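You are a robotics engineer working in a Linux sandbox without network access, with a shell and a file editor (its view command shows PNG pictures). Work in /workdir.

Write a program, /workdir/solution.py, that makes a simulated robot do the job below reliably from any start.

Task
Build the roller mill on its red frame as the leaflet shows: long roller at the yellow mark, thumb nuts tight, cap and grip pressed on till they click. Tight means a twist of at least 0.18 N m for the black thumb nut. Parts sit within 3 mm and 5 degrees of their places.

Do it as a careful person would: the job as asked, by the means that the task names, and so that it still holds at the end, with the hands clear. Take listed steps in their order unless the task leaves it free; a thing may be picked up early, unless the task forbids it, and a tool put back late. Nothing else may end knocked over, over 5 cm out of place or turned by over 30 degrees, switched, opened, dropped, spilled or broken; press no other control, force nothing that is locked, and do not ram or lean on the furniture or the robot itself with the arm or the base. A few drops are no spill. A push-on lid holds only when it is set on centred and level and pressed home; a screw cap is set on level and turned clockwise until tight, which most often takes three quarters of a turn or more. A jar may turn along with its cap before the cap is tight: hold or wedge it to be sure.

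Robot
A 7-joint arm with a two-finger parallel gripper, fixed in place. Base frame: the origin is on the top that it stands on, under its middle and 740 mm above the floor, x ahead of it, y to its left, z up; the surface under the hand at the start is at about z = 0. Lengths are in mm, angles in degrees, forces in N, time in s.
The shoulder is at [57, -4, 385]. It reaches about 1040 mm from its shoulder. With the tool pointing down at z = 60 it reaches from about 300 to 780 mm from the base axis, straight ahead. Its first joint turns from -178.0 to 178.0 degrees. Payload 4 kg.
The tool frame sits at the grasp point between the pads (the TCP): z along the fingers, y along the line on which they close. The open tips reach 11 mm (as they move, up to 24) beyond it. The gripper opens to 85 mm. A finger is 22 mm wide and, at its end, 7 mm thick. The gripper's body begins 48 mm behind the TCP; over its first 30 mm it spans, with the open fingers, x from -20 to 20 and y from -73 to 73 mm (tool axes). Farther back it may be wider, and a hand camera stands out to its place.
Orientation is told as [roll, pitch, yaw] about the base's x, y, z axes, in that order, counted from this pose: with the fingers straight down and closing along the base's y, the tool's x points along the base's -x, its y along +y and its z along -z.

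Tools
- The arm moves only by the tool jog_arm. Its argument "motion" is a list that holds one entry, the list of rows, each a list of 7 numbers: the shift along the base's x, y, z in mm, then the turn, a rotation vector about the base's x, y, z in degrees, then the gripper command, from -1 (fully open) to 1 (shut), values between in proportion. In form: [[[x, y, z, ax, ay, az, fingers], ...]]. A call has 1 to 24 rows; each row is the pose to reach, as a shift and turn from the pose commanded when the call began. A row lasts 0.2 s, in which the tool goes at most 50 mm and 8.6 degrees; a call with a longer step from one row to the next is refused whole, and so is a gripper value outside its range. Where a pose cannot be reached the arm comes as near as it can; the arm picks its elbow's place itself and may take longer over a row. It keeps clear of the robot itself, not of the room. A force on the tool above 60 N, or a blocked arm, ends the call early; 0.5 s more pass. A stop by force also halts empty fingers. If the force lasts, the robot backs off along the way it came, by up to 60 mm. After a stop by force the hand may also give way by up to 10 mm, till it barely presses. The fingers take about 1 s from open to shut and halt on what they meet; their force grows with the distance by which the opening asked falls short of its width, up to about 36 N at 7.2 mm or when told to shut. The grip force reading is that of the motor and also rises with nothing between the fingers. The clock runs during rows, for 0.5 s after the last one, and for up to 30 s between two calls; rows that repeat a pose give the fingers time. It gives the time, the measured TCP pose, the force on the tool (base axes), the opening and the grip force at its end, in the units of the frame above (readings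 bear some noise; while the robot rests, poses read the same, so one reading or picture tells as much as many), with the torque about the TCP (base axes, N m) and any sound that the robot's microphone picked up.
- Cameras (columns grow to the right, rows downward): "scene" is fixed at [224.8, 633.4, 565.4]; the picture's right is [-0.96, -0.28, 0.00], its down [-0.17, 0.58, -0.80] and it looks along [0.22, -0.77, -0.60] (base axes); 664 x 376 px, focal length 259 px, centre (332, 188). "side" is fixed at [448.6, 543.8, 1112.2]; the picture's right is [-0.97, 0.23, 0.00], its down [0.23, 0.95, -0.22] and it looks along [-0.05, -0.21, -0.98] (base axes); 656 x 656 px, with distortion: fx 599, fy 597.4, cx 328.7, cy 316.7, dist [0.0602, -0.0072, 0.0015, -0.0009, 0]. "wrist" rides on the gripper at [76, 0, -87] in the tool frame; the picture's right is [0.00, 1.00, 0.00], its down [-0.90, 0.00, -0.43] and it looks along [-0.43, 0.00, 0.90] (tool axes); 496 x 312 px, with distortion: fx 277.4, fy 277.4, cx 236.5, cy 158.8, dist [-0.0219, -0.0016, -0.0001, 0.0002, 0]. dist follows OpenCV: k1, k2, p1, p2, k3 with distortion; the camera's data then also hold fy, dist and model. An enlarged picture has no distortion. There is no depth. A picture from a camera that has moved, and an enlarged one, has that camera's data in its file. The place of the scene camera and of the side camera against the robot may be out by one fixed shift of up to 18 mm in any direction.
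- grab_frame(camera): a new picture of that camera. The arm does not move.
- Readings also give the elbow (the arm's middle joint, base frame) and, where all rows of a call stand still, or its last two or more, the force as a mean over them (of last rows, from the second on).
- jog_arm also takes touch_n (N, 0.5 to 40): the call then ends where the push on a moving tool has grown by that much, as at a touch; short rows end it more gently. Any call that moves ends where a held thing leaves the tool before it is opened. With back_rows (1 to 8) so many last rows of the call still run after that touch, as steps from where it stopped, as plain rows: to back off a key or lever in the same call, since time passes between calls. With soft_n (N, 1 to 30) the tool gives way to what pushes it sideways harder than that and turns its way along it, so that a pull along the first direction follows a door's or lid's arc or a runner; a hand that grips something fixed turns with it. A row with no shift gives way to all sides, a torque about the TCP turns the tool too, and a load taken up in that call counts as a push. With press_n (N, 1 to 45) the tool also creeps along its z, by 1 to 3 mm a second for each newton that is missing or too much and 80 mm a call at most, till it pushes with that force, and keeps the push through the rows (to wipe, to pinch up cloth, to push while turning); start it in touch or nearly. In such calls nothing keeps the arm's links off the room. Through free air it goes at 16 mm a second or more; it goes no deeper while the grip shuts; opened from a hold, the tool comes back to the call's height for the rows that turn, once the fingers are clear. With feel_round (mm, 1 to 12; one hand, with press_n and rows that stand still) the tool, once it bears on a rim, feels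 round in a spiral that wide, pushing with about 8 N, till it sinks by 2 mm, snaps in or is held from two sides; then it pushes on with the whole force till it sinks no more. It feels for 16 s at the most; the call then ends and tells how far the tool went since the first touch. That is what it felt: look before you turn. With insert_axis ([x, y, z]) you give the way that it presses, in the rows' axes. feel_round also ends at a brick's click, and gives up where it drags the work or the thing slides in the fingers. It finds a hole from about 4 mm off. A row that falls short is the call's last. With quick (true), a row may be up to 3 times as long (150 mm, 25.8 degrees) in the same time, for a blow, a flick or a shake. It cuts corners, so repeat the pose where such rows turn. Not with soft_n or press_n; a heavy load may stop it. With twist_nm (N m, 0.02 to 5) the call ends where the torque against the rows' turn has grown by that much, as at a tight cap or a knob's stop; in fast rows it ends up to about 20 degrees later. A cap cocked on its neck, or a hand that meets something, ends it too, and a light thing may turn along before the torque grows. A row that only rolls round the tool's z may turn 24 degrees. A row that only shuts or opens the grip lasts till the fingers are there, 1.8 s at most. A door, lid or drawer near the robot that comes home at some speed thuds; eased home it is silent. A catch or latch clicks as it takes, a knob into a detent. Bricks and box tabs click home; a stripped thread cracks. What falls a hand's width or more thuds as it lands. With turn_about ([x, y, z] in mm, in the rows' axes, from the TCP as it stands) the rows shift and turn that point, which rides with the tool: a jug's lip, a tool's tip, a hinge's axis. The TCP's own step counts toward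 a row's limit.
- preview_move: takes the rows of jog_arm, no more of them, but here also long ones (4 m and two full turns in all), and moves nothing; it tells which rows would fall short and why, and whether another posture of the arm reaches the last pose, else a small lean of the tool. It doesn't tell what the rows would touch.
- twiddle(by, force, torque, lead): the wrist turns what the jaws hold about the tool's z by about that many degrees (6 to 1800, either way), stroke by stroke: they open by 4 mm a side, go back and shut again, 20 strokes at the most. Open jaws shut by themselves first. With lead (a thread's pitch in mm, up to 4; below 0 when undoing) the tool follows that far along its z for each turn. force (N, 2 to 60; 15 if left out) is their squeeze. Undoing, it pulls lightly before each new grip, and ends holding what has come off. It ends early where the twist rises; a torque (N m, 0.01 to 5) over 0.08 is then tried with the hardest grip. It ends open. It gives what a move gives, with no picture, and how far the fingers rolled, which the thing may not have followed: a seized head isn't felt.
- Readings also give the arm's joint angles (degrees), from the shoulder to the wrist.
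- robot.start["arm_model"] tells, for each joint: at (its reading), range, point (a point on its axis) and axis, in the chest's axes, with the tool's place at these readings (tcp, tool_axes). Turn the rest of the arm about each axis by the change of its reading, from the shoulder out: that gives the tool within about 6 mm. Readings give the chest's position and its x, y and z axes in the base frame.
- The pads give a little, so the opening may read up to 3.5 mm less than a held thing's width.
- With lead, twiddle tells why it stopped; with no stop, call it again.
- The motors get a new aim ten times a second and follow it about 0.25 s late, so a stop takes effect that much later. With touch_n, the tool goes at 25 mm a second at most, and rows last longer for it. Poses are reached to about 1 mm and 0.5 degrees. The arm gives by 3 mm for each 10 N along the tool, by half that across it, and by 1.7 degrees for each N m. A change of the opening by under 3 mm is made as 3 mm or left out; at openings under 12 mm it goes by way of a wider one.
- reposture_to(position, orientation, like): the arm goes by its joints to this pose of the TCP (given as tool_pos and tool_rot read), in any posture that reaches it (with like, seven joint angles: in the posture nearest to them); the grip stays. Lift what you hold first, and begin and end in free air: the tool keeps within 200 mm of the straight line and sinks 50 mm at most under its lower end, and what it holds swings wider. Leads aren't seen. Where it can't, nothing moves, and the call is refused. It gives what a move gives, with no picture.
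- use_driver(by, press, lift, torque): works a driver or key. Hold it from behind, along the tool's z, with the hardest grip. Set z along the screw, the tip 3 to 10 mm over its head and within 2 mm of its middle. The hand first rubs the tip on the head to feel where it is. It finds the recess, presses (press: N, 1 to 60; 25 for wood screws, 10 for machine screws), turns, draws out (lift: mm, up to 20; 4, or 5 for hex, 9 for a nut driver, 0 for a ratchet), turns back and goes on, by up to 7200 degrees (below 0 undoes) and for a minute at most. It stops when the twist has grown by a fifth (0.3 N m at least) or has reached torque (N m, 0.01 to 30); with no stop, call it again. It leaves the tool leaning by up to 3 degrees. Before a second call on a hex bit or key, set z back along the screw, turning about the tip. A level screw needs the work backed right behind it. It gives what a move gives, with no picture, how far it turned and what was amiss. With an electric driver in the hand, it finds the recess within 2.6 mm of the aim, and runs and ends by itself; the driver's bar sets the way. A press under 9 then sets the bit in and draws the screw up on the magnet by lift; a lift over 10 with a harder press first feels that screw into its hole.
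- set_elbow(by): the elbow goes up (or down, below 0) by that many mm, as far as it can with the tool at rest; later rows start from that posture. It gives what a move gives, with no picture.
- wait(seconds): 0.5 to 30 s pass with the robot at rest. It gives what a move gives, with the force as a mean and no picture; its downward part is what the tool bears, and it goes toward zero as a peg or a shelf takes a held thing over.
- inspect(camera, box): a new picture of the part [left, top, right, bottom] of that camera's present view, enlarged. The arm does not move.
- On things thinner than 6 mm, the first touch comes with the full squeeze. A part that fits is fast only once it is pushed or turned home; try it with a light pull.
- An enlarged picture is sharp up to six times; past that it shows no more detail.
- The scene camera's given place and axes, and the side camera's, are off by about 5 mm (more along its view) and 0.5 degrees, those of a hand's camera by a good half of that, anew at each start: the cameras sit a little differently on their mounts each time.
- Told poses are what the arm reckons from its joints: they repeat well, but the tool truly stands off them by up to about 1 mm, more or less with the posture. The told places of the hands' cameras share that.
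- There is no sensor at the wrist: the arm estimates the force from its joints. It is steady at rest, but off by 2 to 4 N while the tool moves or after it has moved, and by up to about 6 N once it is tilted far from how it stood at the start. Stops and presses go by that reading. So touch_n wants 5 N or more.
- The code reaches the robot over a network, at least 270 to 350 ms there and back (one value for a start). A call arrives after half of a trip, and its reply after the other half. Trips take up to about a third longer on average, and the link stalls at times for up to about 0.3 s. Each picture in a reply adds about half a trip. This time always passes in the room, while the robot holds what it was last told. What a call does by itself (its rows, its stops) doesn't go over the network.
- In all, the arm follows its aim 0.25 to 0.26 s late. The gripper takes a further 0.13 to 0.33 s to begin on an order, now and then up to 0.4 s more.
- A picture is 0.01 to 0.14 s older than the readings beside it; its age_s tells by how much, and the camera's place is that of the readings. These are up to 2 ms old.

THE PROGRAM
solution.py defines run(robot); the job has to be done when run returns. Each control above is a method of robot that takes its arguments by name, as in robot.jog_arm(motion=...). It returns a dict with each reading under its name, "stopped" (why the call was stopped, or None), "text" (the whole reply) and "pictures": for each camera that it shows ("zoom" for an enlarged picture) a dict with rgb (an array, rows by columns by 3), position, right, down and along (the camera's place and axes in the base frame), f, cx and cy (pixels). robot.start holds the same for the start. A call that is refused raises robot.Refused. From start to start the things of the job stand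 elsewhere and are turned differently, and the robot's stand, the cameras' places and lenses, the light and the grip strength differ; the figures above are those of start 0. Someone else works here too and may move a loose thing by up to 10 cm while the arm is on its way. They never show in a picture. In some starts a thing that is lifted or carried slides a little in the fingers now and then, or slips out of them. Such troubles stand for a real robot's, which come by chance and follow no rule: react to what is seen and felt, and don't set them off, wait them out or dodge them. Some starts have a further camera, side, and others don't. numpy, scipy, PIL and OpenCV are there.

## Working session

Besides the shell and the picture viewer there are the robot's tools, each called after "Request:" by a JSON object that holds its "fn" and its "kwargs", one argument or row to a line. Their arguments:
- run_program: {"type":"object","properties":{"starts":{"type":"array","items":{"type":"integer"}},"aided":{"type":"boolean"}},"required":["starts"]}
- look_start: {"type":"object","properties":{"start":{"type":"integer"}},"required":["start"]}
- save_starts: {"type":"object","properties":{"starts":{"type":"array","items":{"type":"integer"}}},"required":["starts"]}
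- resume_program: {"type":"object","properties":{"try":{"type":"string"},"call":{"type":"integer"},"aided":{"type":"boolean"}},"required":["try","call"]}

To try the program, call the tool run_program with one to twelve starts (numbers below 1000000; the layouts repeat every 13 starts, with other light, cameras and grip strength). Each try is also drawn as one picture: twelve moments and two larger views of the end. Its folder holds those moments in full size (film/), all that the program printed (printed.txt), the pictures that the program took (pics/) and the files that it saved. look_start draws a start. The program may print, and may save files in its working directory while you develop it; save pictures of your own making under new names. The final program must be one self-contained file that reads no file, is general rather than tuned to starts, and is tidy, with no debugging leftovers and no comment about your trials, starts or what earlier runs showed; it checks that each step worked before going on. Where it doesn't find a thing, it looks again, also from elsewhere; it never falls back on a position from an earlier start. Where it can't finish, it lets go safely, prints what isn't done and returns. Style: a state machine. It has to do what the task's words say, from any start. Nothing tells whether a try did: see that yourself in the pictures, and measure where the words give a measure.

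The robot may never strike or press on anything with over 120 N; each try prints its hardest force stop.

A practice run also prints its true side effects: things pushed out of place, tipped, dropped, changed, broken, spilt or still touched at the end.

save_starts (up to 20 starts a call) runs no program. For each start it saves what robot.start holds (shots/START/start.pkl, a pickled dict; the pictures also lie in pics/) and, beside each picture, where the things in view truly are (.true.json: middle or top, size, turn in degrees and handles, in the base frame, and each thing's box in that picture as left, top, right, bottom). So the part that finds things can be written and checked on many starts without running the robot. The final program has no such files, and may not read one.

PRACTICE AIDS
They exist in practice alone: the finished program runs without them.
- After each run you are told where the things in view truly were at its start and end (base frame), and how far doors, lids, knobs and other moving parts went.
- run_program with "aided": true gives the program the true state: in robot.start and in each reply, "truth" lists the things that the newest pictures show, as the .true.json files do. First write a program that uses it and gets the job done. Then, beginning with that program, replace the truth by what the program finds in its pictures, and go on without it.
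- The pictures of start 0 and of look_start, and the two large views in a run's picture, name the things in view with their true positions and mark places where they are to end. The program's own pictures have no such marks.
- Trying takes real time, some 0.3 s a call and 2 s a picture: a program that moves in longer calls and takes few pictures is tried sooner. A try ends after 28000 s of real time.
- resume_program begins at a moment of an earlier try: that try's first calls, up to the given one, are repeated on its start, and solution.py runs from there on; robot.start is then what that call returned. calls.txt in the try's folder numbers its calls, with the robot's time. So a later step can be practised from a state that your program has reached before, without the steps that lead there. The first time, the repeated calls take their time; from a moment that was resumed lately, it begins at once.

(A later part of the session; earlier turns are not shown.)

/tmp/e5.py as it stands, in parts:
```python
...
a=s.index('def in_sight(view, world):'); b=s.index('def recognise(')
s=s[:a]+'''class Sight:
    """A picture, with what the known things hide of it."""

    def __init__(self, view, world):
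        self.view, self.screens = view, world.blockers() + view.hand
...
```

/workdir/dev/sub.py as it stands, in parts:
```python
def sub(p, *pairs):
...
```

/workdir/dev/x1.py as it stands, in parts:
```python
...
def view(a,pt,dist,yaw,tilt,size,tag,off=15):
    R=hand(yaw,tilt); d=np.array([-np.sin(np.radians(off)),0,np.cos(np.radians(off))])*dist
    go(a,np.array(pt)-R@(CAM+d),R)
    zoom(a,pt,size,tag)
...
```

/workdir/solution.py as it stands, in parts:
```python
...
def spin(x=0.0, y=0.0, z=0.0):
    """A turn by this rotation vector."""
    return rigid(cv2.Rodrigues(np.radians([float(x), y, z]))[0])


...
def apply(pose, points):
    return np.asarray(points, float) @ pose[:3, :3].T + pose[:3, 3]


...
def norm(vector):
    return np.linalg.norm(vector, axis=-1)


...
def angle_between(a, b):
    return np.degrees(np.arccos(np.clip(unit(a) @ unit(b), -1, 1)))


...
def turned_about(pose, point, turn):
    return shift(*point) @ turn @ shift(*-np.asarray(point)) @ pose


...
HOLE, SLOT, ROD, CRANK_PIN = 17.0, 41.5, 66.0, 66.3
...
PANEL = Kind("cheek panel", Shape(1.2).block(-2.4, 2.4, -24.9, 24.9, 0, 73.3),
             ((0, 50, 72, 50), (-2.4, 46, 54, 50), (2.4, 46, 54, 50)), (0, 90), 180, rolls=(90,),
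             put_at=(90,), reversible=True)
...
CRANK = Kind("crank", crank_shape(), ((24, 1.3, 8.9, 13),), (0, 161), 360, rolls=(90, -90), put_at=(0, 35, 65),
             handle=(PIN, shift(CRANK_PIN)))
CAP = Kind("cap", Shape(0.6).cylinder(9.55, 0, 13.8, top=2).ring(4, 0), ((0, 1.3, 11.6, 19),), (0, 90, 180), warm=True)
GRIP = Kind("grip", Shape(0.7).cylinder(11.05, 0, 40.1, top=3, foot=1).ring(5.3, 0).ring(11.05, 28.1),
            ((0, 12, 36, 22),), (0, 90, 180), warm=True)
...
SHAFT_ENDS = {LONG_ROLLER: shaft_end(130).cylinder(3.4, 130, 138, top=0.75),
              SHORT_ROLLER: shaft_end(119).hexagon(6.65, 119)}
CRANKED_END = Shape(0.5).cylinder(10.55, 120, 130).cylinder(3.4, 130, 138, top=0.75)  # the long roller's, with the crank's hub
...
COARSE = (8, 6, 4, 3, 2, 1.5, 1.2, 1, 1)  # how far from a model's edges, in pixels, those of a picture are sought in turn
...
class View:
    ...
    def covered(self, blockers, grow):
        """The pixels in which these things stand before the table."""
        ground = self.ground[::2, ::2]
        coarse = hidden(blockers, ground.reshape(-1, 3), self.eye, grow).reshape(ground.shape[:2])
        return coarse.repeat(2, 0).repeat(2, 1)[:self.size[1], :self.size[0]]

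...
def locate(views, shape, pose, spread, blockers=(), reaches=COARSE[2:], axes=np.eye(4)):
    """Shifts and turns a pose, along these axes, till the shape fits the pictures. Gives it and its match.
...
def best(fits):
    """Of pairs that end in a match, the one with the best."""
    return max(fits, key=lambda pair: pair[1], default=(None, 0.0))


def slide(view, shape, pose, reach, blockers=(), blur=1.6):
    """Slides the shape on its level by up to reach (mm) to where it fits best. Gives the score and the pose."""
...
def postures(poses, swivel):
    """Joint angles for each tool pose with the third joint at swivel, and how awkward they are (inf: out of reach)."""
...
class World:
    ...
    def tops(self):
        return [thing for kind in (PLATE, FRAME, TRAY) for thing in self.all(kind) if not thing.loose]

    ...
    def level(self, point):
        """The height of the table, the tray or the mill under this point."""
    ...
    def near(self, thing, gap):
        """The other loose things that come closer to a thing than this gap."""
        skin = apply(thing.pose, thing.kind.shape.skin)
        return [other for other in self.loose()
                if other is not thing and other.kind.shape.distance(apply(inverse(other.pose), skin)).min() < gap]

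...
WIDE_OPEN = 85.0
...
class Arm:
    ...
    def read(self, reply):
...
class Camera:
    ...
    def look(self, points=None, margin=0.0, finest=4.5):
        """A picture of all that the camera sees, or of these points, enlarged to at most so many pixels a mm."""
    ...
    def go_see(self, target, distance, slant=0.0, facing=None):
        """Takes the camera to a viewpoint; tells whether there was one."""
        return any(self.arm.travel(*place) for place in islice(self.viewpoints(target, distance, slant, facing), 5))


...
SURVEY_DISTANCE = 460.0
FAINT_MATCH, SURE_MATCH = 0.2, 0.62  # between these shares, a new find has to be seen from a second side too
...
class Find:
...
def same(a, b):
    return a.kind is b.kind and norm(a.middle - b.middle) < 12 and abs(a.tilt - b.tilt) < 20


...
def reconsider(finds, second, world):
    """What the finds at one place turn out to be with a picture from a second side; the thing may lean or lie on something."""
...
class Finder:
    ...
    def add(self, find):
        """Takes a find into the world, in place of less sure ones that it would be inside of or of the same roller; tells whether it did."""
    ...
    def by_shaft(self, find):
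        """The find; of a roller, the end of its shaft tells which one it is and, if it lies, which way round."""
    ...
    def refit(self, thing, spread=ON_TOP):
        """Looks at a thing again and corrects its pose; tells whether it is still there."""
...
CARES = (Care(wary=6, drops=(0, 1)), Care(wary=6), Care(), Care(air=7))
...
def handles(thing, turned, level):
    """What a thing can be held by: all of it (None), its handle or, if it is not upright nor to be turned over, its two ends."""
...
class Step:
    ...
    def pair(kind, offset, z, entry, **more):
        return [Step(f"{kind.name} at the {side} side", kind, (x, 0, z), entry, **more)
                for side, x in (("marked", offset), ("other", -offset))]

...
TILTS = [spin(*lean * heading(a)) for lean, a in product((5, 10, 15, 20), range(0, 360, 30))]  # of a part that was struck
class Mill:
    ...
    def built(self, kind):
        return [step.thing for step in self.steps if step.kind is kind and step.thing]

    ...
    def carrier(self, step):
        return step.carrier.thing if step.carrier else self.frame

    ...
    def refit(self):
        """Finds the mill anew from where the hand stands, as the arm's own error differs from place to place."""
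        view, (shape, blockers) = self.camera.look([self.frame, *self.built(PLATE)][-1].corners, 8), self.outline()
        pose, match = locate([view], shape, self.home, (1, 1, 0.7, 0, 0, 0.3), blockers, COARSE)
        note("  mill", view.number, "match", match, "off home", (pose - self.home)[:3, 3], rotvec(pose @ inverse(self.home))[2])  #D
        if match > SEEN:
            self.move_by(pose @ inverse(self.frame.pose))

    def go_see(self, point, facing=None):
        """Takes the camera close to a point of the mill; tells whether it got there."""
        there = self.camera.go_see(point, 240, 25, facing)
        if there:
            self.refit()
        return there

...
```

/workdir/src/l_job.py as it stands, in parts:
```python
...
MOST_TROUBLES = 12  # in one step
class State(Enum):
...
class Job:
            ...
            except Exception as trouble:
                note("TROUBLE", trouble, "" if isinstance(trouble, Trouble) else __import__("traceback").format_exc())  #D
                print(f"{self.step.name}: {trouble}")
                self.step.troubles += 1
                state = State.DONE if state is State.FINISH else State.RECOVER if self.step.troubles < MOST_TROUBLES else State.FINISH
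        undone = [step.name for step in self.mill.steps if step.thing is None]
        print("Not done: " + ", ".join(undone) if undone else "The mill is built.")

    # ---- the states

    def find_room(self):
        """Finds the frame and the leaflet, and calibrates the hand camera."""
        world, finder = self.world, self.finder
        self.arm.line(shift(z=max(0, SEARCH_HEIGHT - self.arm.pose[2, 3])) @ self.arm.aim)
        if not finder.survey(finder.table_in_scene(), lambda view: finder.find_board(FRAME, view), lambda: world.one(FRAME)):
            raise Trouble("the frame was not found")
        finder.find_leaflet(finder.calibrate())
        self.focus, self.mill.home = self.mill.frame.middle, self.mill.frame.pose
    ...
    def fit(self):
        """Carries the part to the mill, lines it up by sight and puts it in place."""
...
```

View /workdir/view/a.png

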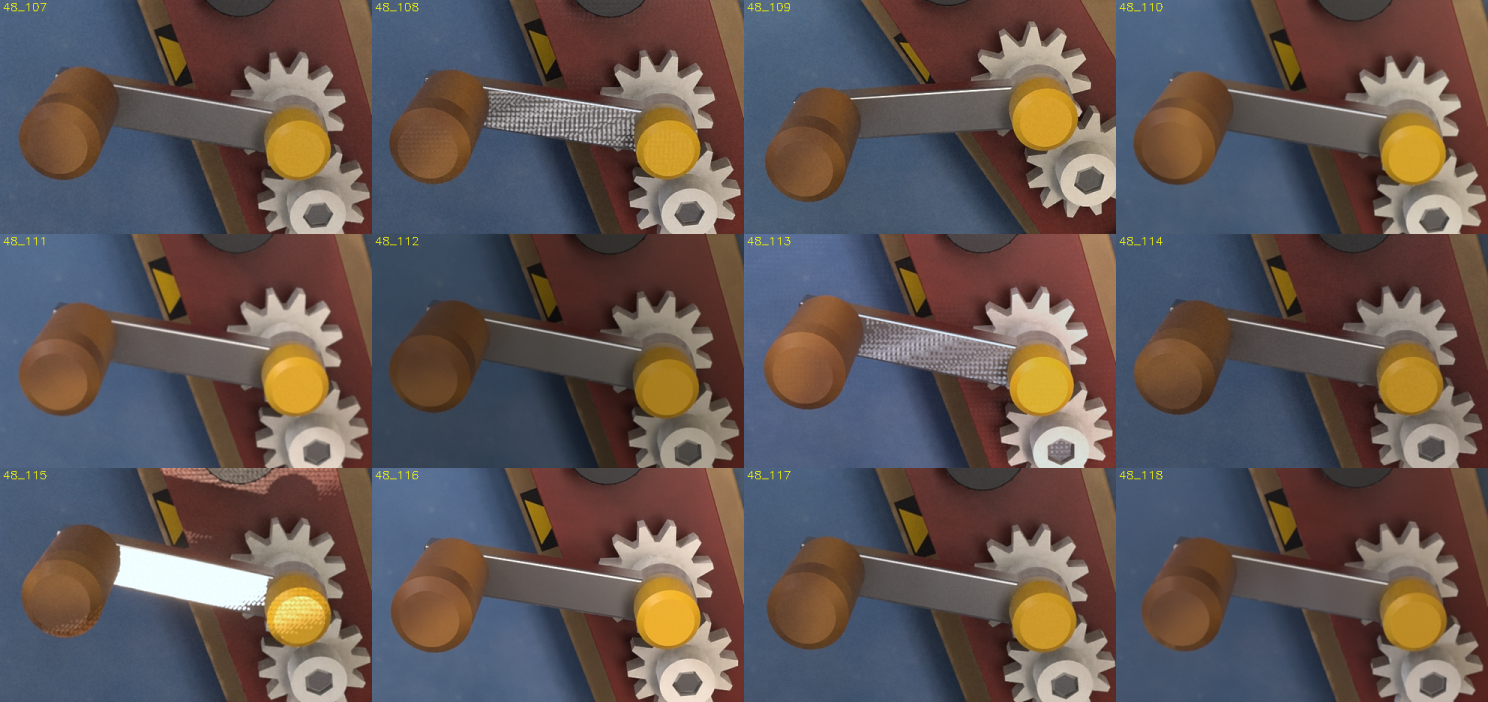

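```bash
cd /workdir && cp -r src /tmp/src_ctx14_b && cat build.sh && ./build.sh final && cat src/a_geometry.py src/e_kin.py && grep -n "#D\|note(\|keep(\|_LOG\|open(\|pickle\|truth\|start [0-9]" solution.py | head; python - <<'E'
import ast,re,collections
src=open('/workdir/solution.py').read(); t=ast.parse(src)
words=collections.Counter(re.findall(r'[A-Za-z_]\w*',src))
defs=set()
for n in ast.walk(t):
    if isinstance(n,(ast.FunctionDef,ast.ClassDef)): defs.add(n.name)
    if isinstance(n,ast.Name) and isinstance(n.ctx,ast.Store): defs.add(n.id)
    if isinstance(n,ast.Attribute) and isinstance(n.ctx,ast.Store): defs.add(n.attr)
    if isinstance(n,ast.alias): defs.add((n.asname or n.name).split('.')[0])
    if isinstance(n,ast.arg): defs.add(n.arg)
print('once:',sorted(d for d in defs if words[d]<2))
L=src.splitlines(); print(len(L),'lines; longest',sorted(map(len,L))[-12:], sum(len(l)>130 for l in L))
# locals never read
for f in ast.walk(t):
    if isinstance(f,ast.FunctionDef):
        st={n.id for n in ast.walk(f) if isinstance(n,ast.Name) and isinstance(n.ctx,ast.Store)}|{a.arg for a in f.args.args}
        ld={n.id for n in ast.walk(f) if isinstance(n,ast.Name) and isinstance(n.ctx,ast.Load)}
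        if st-ld-{'_','self'}: print(f.name,st-ld-{'_','self'})
E
```

```text
#!/bin/bash
# build.sh [final | extra.py ...]
cd /workdir
if [ "$1" = final ]; then cat src/[a-z]_*.py | grep -v '#D$' > solution.py
else cat src/a_*.py dev/debug.py src/[b-z]_*.py "$@" > solution.py; fi
python -m py_compile solution.py && wc -l solution.py
2483 solution.py
"""Builds the roller mill from its leaflet, as a state machine.

Lengths are in mm, angles in degrees, forces in N. Poses are 4 x 4 matrices.
Every thing is found by fitting the edges of its model to pictures of the hand camera.
"""
from copy import copy
from dataclasses import dataclass
from enum import Enum, auto
from functools import cached_property, lru_cache
from itertools import chain, islice, product

import cv2
import numpy as np
from scipy.sparse.csgraph import dijkstra
from scipy.spatial.transform import Rotation

# ---------------------------------------------------------------- geometry

UP = np.array([0.0, 0.0, 1.0])


def rigid(turn=None, at=(0, 0, 0)):
    pose = np.eye(4)
    pose[:3, 3] = at
    if turn is not None:
        pose[:3, :3] = turn
    return pose


def shift(x=0.0, y=0.0, z=0.0):
    return rigid(at=(x, y, z))


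def spin(x=0.0, y=0.0, z=0.0):
    """A turn by this rotation vector."""
    return rigid(cv2.Rodrigues(np.radians([float(x), y, z]))[0])


def nudge(six):
    return shift(*six[:3]) @ spin(*six[3:])


def inverse(pose):
    return np.linalg.inv(pose)


def apply(pose, points):
    return np.asarray(points, float) @ pose[:3, :3].T + pose[:3, 3]


def rotvec(pose):
    return Rotation.from_matrix(pose[:3, :3]).as_rotvec(degrees=True)


def rotvec_between(poses, pose):
    return Rotation.from_matrix(poses[:, :3, :3] @ pose[:3, :3].T).as_rotvec(degrees=True)


def norm(vector):
    return np.linalg.norm(vector, axis=-1)


def unit(vector):
    return np.asarray(vector, float) / np.maximum(norm(vector), 1e-9)[..., None]


def wrap(angle, period=360.0):
    return (angle + period / 2) % period - period / 2


def bearing(vector):
    return np.degrees(np.arctan2(vector[1], vector[0]))


def heading(angle):
    return np.array([np.cos(np.radians(angle)), np.sin(np.radians(angle)), 0.0])


def angle_between(a, b):
    return np.degrees(np.arccos(np.clip(unit(a) @ unit(b), -1, 1)))


def tilt_of(pose):
    return angle_between(pose[:3, 2], UP)


def swing(a, b):
    """The shortest turn that takes direction a to direction b."""
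    return spin(*(unit(np.cross(a, b)) * angle_between(a, b)))


def turned_about(pose, point, turn):
    return shift(*point) @ turn @ shift(*-np.asarray(point)) @ pose


def apart(a, b):
    """How far two poses differ, with a degree counted as a millimetre."""
    return max(norm((a - b)[:3, 3]), norm(rotvec(a @ inverse(b))))


def nearest(poses, pose):
    return min(poses, key=lambda each: norm(rotvec(each @ inverse(pose))) + norm((each - pose)[:2, 3]))


def steps(low, high, step):
    return np.linspace(low, high, max(2, int(abs(high - low) / step + 1.87)))


# ---------------------------------------------------------------- the arm's kinematics

SHOULDER = np.array([60.0, 0.0, 385.0])
LINKS = (420.8, 314.4, 309.5)
SIDESTEPS = (-11.8, 12.8)  # along the axes of the shoulder and of the elbow
JOINT_LOW = np.array([-115, -22, -175, 10, -175, -117, -175])
JOINT_HIGH = np.array([120, 126, 175, 145, 175, 117, 175])  # the arm stops short of the stand's pole
JOINT_SIGNS = np.array([1, 1, -1, 1, -1, 1, -1])
HALF_TURN = np.diag([-1.0, -1.0, 1.0])


def euler(order, *angles):
    return Rotation.from_euler(order, np.stack(np.broadcast_arrays(*angles), -1), degrees=True).as_matrix()


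def sidestep(q1, upper):
    return SIDESTEPS[0] * euler("ZY", q1, 0)[..., 1] + SIDESTEPS[1] * upper[..., 1]


def skeleton(joints):
    """The elbow, the wrist and the tool's pose at these joint angles."""
    q = np.asarray(joints) * JOINT_SIGNS
    upper = euler("ZYZ", *q[:3])
    fore = upper @ euler("YZ", q[3], 0)
    tool = fore @ euler("ZYZ", *q[4:]) @ HALF_TURN
    elbow = SHOULDER + LINKS[0] * upper[:, 2] + sidestep(q[0], upper)
    wrist = elbow + LINKS[1] * fore[:, 2]
    return elbow, wrist, rigid(tool, wrist + LINKS[2] * tool[:, 2])


def postures(poses, swivel):
    """Joint angles for each tool pose with the third joint at swivel, and how awkward they are (inf: out of reach)."""
    upper, fore, hand = LINKS
    offset = 0
    for _ in range(2 if swivel else 1):
        reach = poses[:, :3, 3] - hand * poses[:, :3, 2] - SHOULDER - offset
        bend = np.arccos(np.clip((norm(reach) ** 2 - upper ** 2 - fore ** 2) / (2 * upper * fore), -1, 1))
        ahead, aside, _ = fore * np.sin(bend) * heading(-swivel)[:, None]
        level = np.sqrt(np.maximum(norm(reach[:, :2]) ** 2 - aside ** 2, 0))
        q1 = wrap(bearing(reach.T) - np.degrees(np.arctan2(aside, level)))
        q2 = np.degrees(np.arctan2(level, reach[:, 2]) - np.arctan2(ahead, upper + fore * np.cos(bend)))
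        shoulder = euler("ZYZ", q1, q2, -swivel)
        offset = sidestep(q1, shoulder)
    q4 = np.degrees(bend)
    rest = (shoulder @ euler("YZ", q4, 0)).transpose(0, 2, 1) @ poses[:, :3, :3] @ HALF_TURN
    sign = np.where(rest[:, 0, 2] < -0.2, -1, 1)
    q5 = np.degrees(np.arctan2(-sign * rest[:, 1, 2], sign * rest[:, 0, 2]))
    q6 = sign * np.degrees(np.arccos(np.clip(rest[:, 2, 2], -1, 1)))
    q7 = np.degrees(np.arctan2(-sign * rest[:, 2, 1], -sign * rest[:, 2, 0]))
    joints = np.stack([q1, q2, np.full(len(poses), swivel), q4, q5, q6, q7], 1)
    room = np.minimum(joints - JOINT_LOW, JOINT_HIGH - joints) - (8, 4, 8, 3, 15, 2, 15)
    strain = (abs(swivel) / 40 + (q5 / 70) ** 2 + (q7 / 110) ** 4 + np.maximum(30 - abs(q6), 0) / 6
              + np.sum(np.maximum(1.5 - room / 10, 0), axis=1))
    clear_of_itself = (level > 60) & (norm(poses[:, :3, 3] - SHOULDER) > 160)
    return joints, np.where((room.min(1) > 0) & clear_of_itself & (abs(q6) > 12), strain, np.inf)


once: ['check', 'find_room', 'finish', 'press_home', 'put_down', 'recover', 'review', 'screw']
2483 lines; longest [134, 135, 135, 136, 140, 141, 141, 141, 142, 142, 143, 145] 21
```

```bash
cd /workdir && for f in src/[a-z]_*.py; do awk -v f=$(basename $f) 'length($0)>130 && $0 !~ /#D$/ {print f":"NR": "$0}' $f; done
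```

```text
g_arm.py:27:     return np.vstack([found[np.isfinite(strain)] for found, strain in (postures(poses, swivel) for swivel in (joints[2], 0))] + [erect])
g_arm.py:167:         """Moves by the joints, in shorter legs if the robot refuses; a posture that it still refuses is left out of later plans."""
h_find.py:57:         self.free = self.bare | view.covered([(top.kind.shape, top.pose) for top in world.tops()], 0)  # a loose thing may show here
h_find.py:162:             target = min((lead for lead in self.leads if norm(settled - lead).min() > 40), key=lambda lead: norm(lead - focus), default=None)
h_find.py:200:         return [find for find in finds if find.score > FAINT_MATCH and not any(same(find.thing, other) for other in self.mistaken)][:5]
h_find.py:210:         """Takes a find into the world, in place of less sure ones that it would be inside of or of the same roller; tells whether it did."""
h_find.py:231:                 find = self.by_shaft(reconsider(finds + [Find(each.thing, 0, finds[0].view) for each in more], second, self.world))
h_find.py:245:             if not self.world.level(thing.middle) and self.camera.go_see(thing.middle, SURVEY_DISTANCE, 12) and not self.refit(thing):
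h_find.py:321:             rough = sorted((locate([wide], shape, start, (3, 0.3, 3, 0.3, 4, 1), blockers, COARSE[:6], arm.pose) for start in starts),
h_find.py:324:             pose, match = max([(pose, match + 0.04)] + fits, key=lambda fit: fit[1] - angle_between(fit[0][:3, 2], thing.pose[:3, 2]) / 120)
i_plan.py:147:         for vertical, opening, pose in product((False, True)[:1 + (thing.tilt < 15)], (min(width + 13, WIDE_OPEN), width + 8), islice(poses, 6)):
i_plan.py:242:         attitudes = [[spin(y=tilt) @ spin(z=roll) for roll in range(0, 360, {0: 180, 60: 15}.get(kind.period, kind.period) if tilt else 360)]
i_plan.py:278:             for self.care, handle in product(CARES[1:], handles(thing, turn < -1, self.world.level(thing.middle))) if turn < 1 else ():
i_plan.py:331:         neighbours = [other for thing in parts[:1] for other in world.near(thing, 45) + world.near(seated, 30) if other not in parts]
j_steps.py:37:             Step("grip", GRIP, (CRANK_PIN, 0, 9), 27, crank, most_lean=7), Step("cap", CAP, (0, 0, 130), 8, rollers[0], most_lean=0)]
k_mill.py:4: PLAY = {PANEL: (2.2, 2.5), CRANK: (6, 7), GRIP: (9, 9), CAP: (5, 5)}  # how far a part may stand off and lean while the work goes on
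k_mill.py:9:            GRIP: [turned_about(np.eye(4), (-CRANK_PIN, 0, -9), spin(y=sag, z=turn)) for turn, sag in product((0, -3, 3), (0, 3, 6))]}
k_mill.py:106:             view, blockers = self.camera.look(apply(carrier.pose, CRANKED_END.points), 14, 7), self.world.blockers(carrier, *self.built(CRANK))
k_mill.py:131:             starts = [slide(view, shape, thing.pose, 4, blockers, 2.0)[1]] + [thing.pose @ tilt for tilt in TILTS if thing.kind in SHAFT_ENDS]
k_mill.py:154:             pose, match = best(locate([view], kind.shape, start, (0.7, 0.7, 1.5, 2, 2, 4), self.world.blockers(), COARSE) for start in starts)
l_job.py:57:                 state = State.DONE if state is State.FINISH else State.RECOVER if self.step.troubles < MOST_TROUBLES else State.FINISH
```

```bash
cd /workdir && python - <<'E'
exec(open('dev/sub.py').read())
sub('g_', ('''    return np.vstack([found[np.isfinite(strain)] for found, strain in (postures(poses, swivel) for swivel in (joints[2], 0))] + [erect])''',
'''    solved = [postures(poses, swivel) for swivel in (joints[2], 0)]
    return np.vstack([found[np.isfinite(strain)] for found, strain in solved] + [erect])'''),
('''"""Moves by the joints, in shorter legs if the robot refuses; a posture that it still refuses is left out of later plans."""''',
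 '''"""Moves by the joints, in shorter legs if the robot refuses; what it still refuses is left out of later plans."""'''))
sub('h_', ('''        self.free = self.bare | view.covered([(top.kind.shape, top.pose) for top in world.tops()], 0)  # a loose thing may show here
''','''        tops = view.covered([(top.kind.shape, top.pose) for top in world.tops()], 0)
        self.free = self.bare | tops  # a loose thing may show here
'''),
('''            target = min((lead for lead in self.leads if norm(settled - lead).min() > 40), key=lambda lead: norm(lead - focus), default=None)
''','''            leads = [lead for lead in self.leads if norm(settled - lead).min() > 40]
            target = min(leads, key=lambda lead: norm(lead - focus), default=None)
'''),
('''        return [find for find in finds if find.score > FAINT_MATCH and not any(same(find.thing, other) for other in self.mistaken)][:5]
''','''        return [find for find in finds
                if find.score > FAINT_MATCH and not any(same(find.thing, other) for other in self.mistaken)][:5]
'''),
('''"""Takes a find into the world, in place of less sure ones that it would be inside of or of the same roller; tells whether it did."""''',
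 '''"""Takes a find into the world and tells whether it did.

        It replaces less sure ones that it would be inside of, and an earlier find of the same roller.
        """'''),
('''                find = self.by_shaft(reconsider(finds + [Find(each.thing, 0, finds[0].view) for each in more], second, self.world))
''','''                more = [Find(each.thing, 0, finds[0].view) for each in more]
                find = self.by_shaft(reconsider(finds + more, second, self.world))
'''),
('''            if not self.world.level(thing.middle) and self.camera.go_see(thing.middle, SURVEY_DISTANCE, 12) and not self.refit(thing):
''','''            on_table = not self.world.level(thing.middle)
            if on_table and self.camera.go_see(thing.middle, SURVEY_DISTANCE, 12) and not self.refit(thing):
'''),
('''            rough = sorted((locate([wide], shape, start, (3, 0.3, 3, 0.3, 4, 1), blockers, COARSE[:6], arm.pose) for start in starts),
                           key=lambda pair: -pair[1])
''','''            rough = [locate([wide], shape, start, (3, 0.3, 3, 0.3, 4, 1), blockers, COARSE[:6], arm.pose) for start in starts]
            rough.sort(key=lambda fit: -fit[1])
'''),
('''            pose, match = max([(pose, match + 0.04)] + fits, key=lambda fit: fit[1] - angle_between(fit[0][:3, 2], thing.pose[:3, 2]) / 120)
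''','''            pose, match = max([(pose, match + 0.04)] + fits,
                              key=lambda fit: fit[1] - angle_between(fit[0][:3, 2], thing.pose[:3, 2]) / 120)
'''))
sub('i_', ('''        for vertical, opening, pose in product((False, True)[:1 + (thing.tilt < 15)], (min(width + 13, WIDE_OPEN), width + 8), islice(poses, 6)):
''','''        openings = min(width + 13, WIDE_OPEN), width + 8
        for vertical, opening, pose in product((False, True) if thing.tilt < 15 else (False,), openings, islice(poses, 6)):
'''),
('''        attitudes = [[spin(y=tilt) @ spin(z=roll) for roll in range(0, 360, {0: 180, 60: 15}.get(kind.period, kind.period) if tilt else 360)]
                     for tilt in kind.put_at]
''','''        rolls = range(0, 360, {0: 180, 60: 15}.get(kind.period, kind.period))
        attitudes = [[spin(y=tilt) @ spin(z=roll) for roll in (rolls if tilt else [0])] for tilt in kind.put_at]
'''),
('''            for self.care, handle in product(CARES[1:], handles(thing, turn < -1, self.world.level(thing.middle))) if turn < 1 else ():
''','''            if turn >= 1:
                continue
            for self.care, handle in product(CARES[1:], handles(thing, turn < -1, self.world.level(thing.middle))):
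'''),
('''        neighbours = [other for thing in parts[:1] for other in world.near(thing, 45) + world.near(seated, 30) if other not in parts]
''','''        neighbours = [other for thing in parts[:1] for other in world.near(thing, 45) + world.near(seated, 30)
                      if other not in parts]
'''))
sub('j_', ('''crank, most_lean=7), Step("cap",''','''crank, most_lean=7),
            Step("cap",'''))
sub('k_', ('''PLAY = {PANEL: (2.2, 2.5), CRANK: (6, 7), GRIP: (9, 9), CAP: (5, 5)}  # how far a part may stand off and lean while the work goes on''',
'''PLAY = {PANEL: (2.2, 2.5), CRANK: (6, 7), GRIP: (9, 9), CAP: (5, 5)}  # how far a part may be off and lean during the work'''),
('''           GRIP: [turned_about(np.eye(4), (-CRANK_PIN, 0, -9), spin(y=sag, z=turn)) for turn, sag in product((0, -3, 3), (0, 3, 6))]}''',
'''           GRIP: [turned_about(np.eye(4), (-CRANK_PIN, 0, -9), spin(y=sag, z=turn))
                  for turn, sag in product((0, -3, 3), (0, 3, 6))]}'''),
('''            view, blockers = self.camera.look(apply(carrier.pose, CRANKED_END.points), 14, 7), self.world.blockers(carrier, *self.built(CRANK))
''','''            view = self.camera.look(apply(carrier.pose, CRANKED_END.points), 14, 7)
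            blockers = self.world.blockers(carrier, *self.built(CRANK))
'''),
('''            starts = [slide(view, shape, thing.pose, 4, blockers, 2.0)[1]] + [thing.pose @ tilt for tilt in TILTS if thing.kind in SHAFT_ENDS]
''','''            starts = [slide(view, shape, thing.pose, 4, blockers, 2.0)[1]]
            starts += [thing.pose @ tilt for tilt in TILTS if thing.kind in SHAFT_ENDS]
'''),
('''            pose, match = best(locate([view], kind.shape, start, (0.7, 0.7, 1.5, 2, 2, 4), self.world.blockers(), COARSE) for start in starts)
''','''            pose, match = best(locate([view], kind.shape, start, (0.7, 0.7, 1.5, 2, 2, 4), self.world.blockers(), COARSE)
                               for start in starts)
'''))
sub('l_', ('''                state = State.DONE if state is State.FINISH else State.RECOVER if self.step.troubles < MOST_TROUBLES else State.FINISH
''','''                state = State.DONE if state is State.FINISH else self.unless_spent(State.RECOVER)
'''),
('''    # ---- the states
''','''    def unless_spent(self, state):
        """This state, unless the step has had too many troubles."""
        return state if self.step.troubles < MOST_TROUBLES else State.FINISH

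    # ---- the states
'''))
import re
p='/workdir/src/l_job.py'; s=open(p).read()
s,n=re.subn(r'return (State\.\w+) if self\.step\.troubles < MOST_TROUBLES else State\.FINISH',r'return self.unless_spent(\1)',s); print(n)
open(p,'w').write(s)
E
grep -n "unless_spent" src/l_job.py; ./build.sh final; awk 'length($0)>130' solution.py | wc -l; python dev/p1.py 44_93 2>&1 | tail -4
```

```text
3
57:                state = State.DONE if state is State.FINISH else self.unless_spent(State.RECOVER)
61:    def unless_spent(self, state):
136:        return self.unless_spent(State.FIND_PARTS)
187:        return self.unless_spent(State.FIND_PARTS)
273:        return self.unless_spent(State.REVIEW)
2506 solution.py
0
== start 93
bearing plate            bearin [191. 108.   6.] 0  lean 30 -> 30 drop 0 wary 0 2s legs 1 2
upper bush on the short  bush [816. 357.   9.] 0  lean 22 -> 22 drop 4 wary 1 2s legs 1 1
grip                     grip [ 86. 330.  11.] 90 stage lean 22 -> 68 drop 0 wary 1 1s legs 1 2
```

```bash
cd /workdir && cp -r src /tmp/src_ctx14_c && cp solution.py /tmp/final_c.py && md5sum solution.py
```

```text
cd49d50202f8499fc36559a9844b4545  solution.py
```

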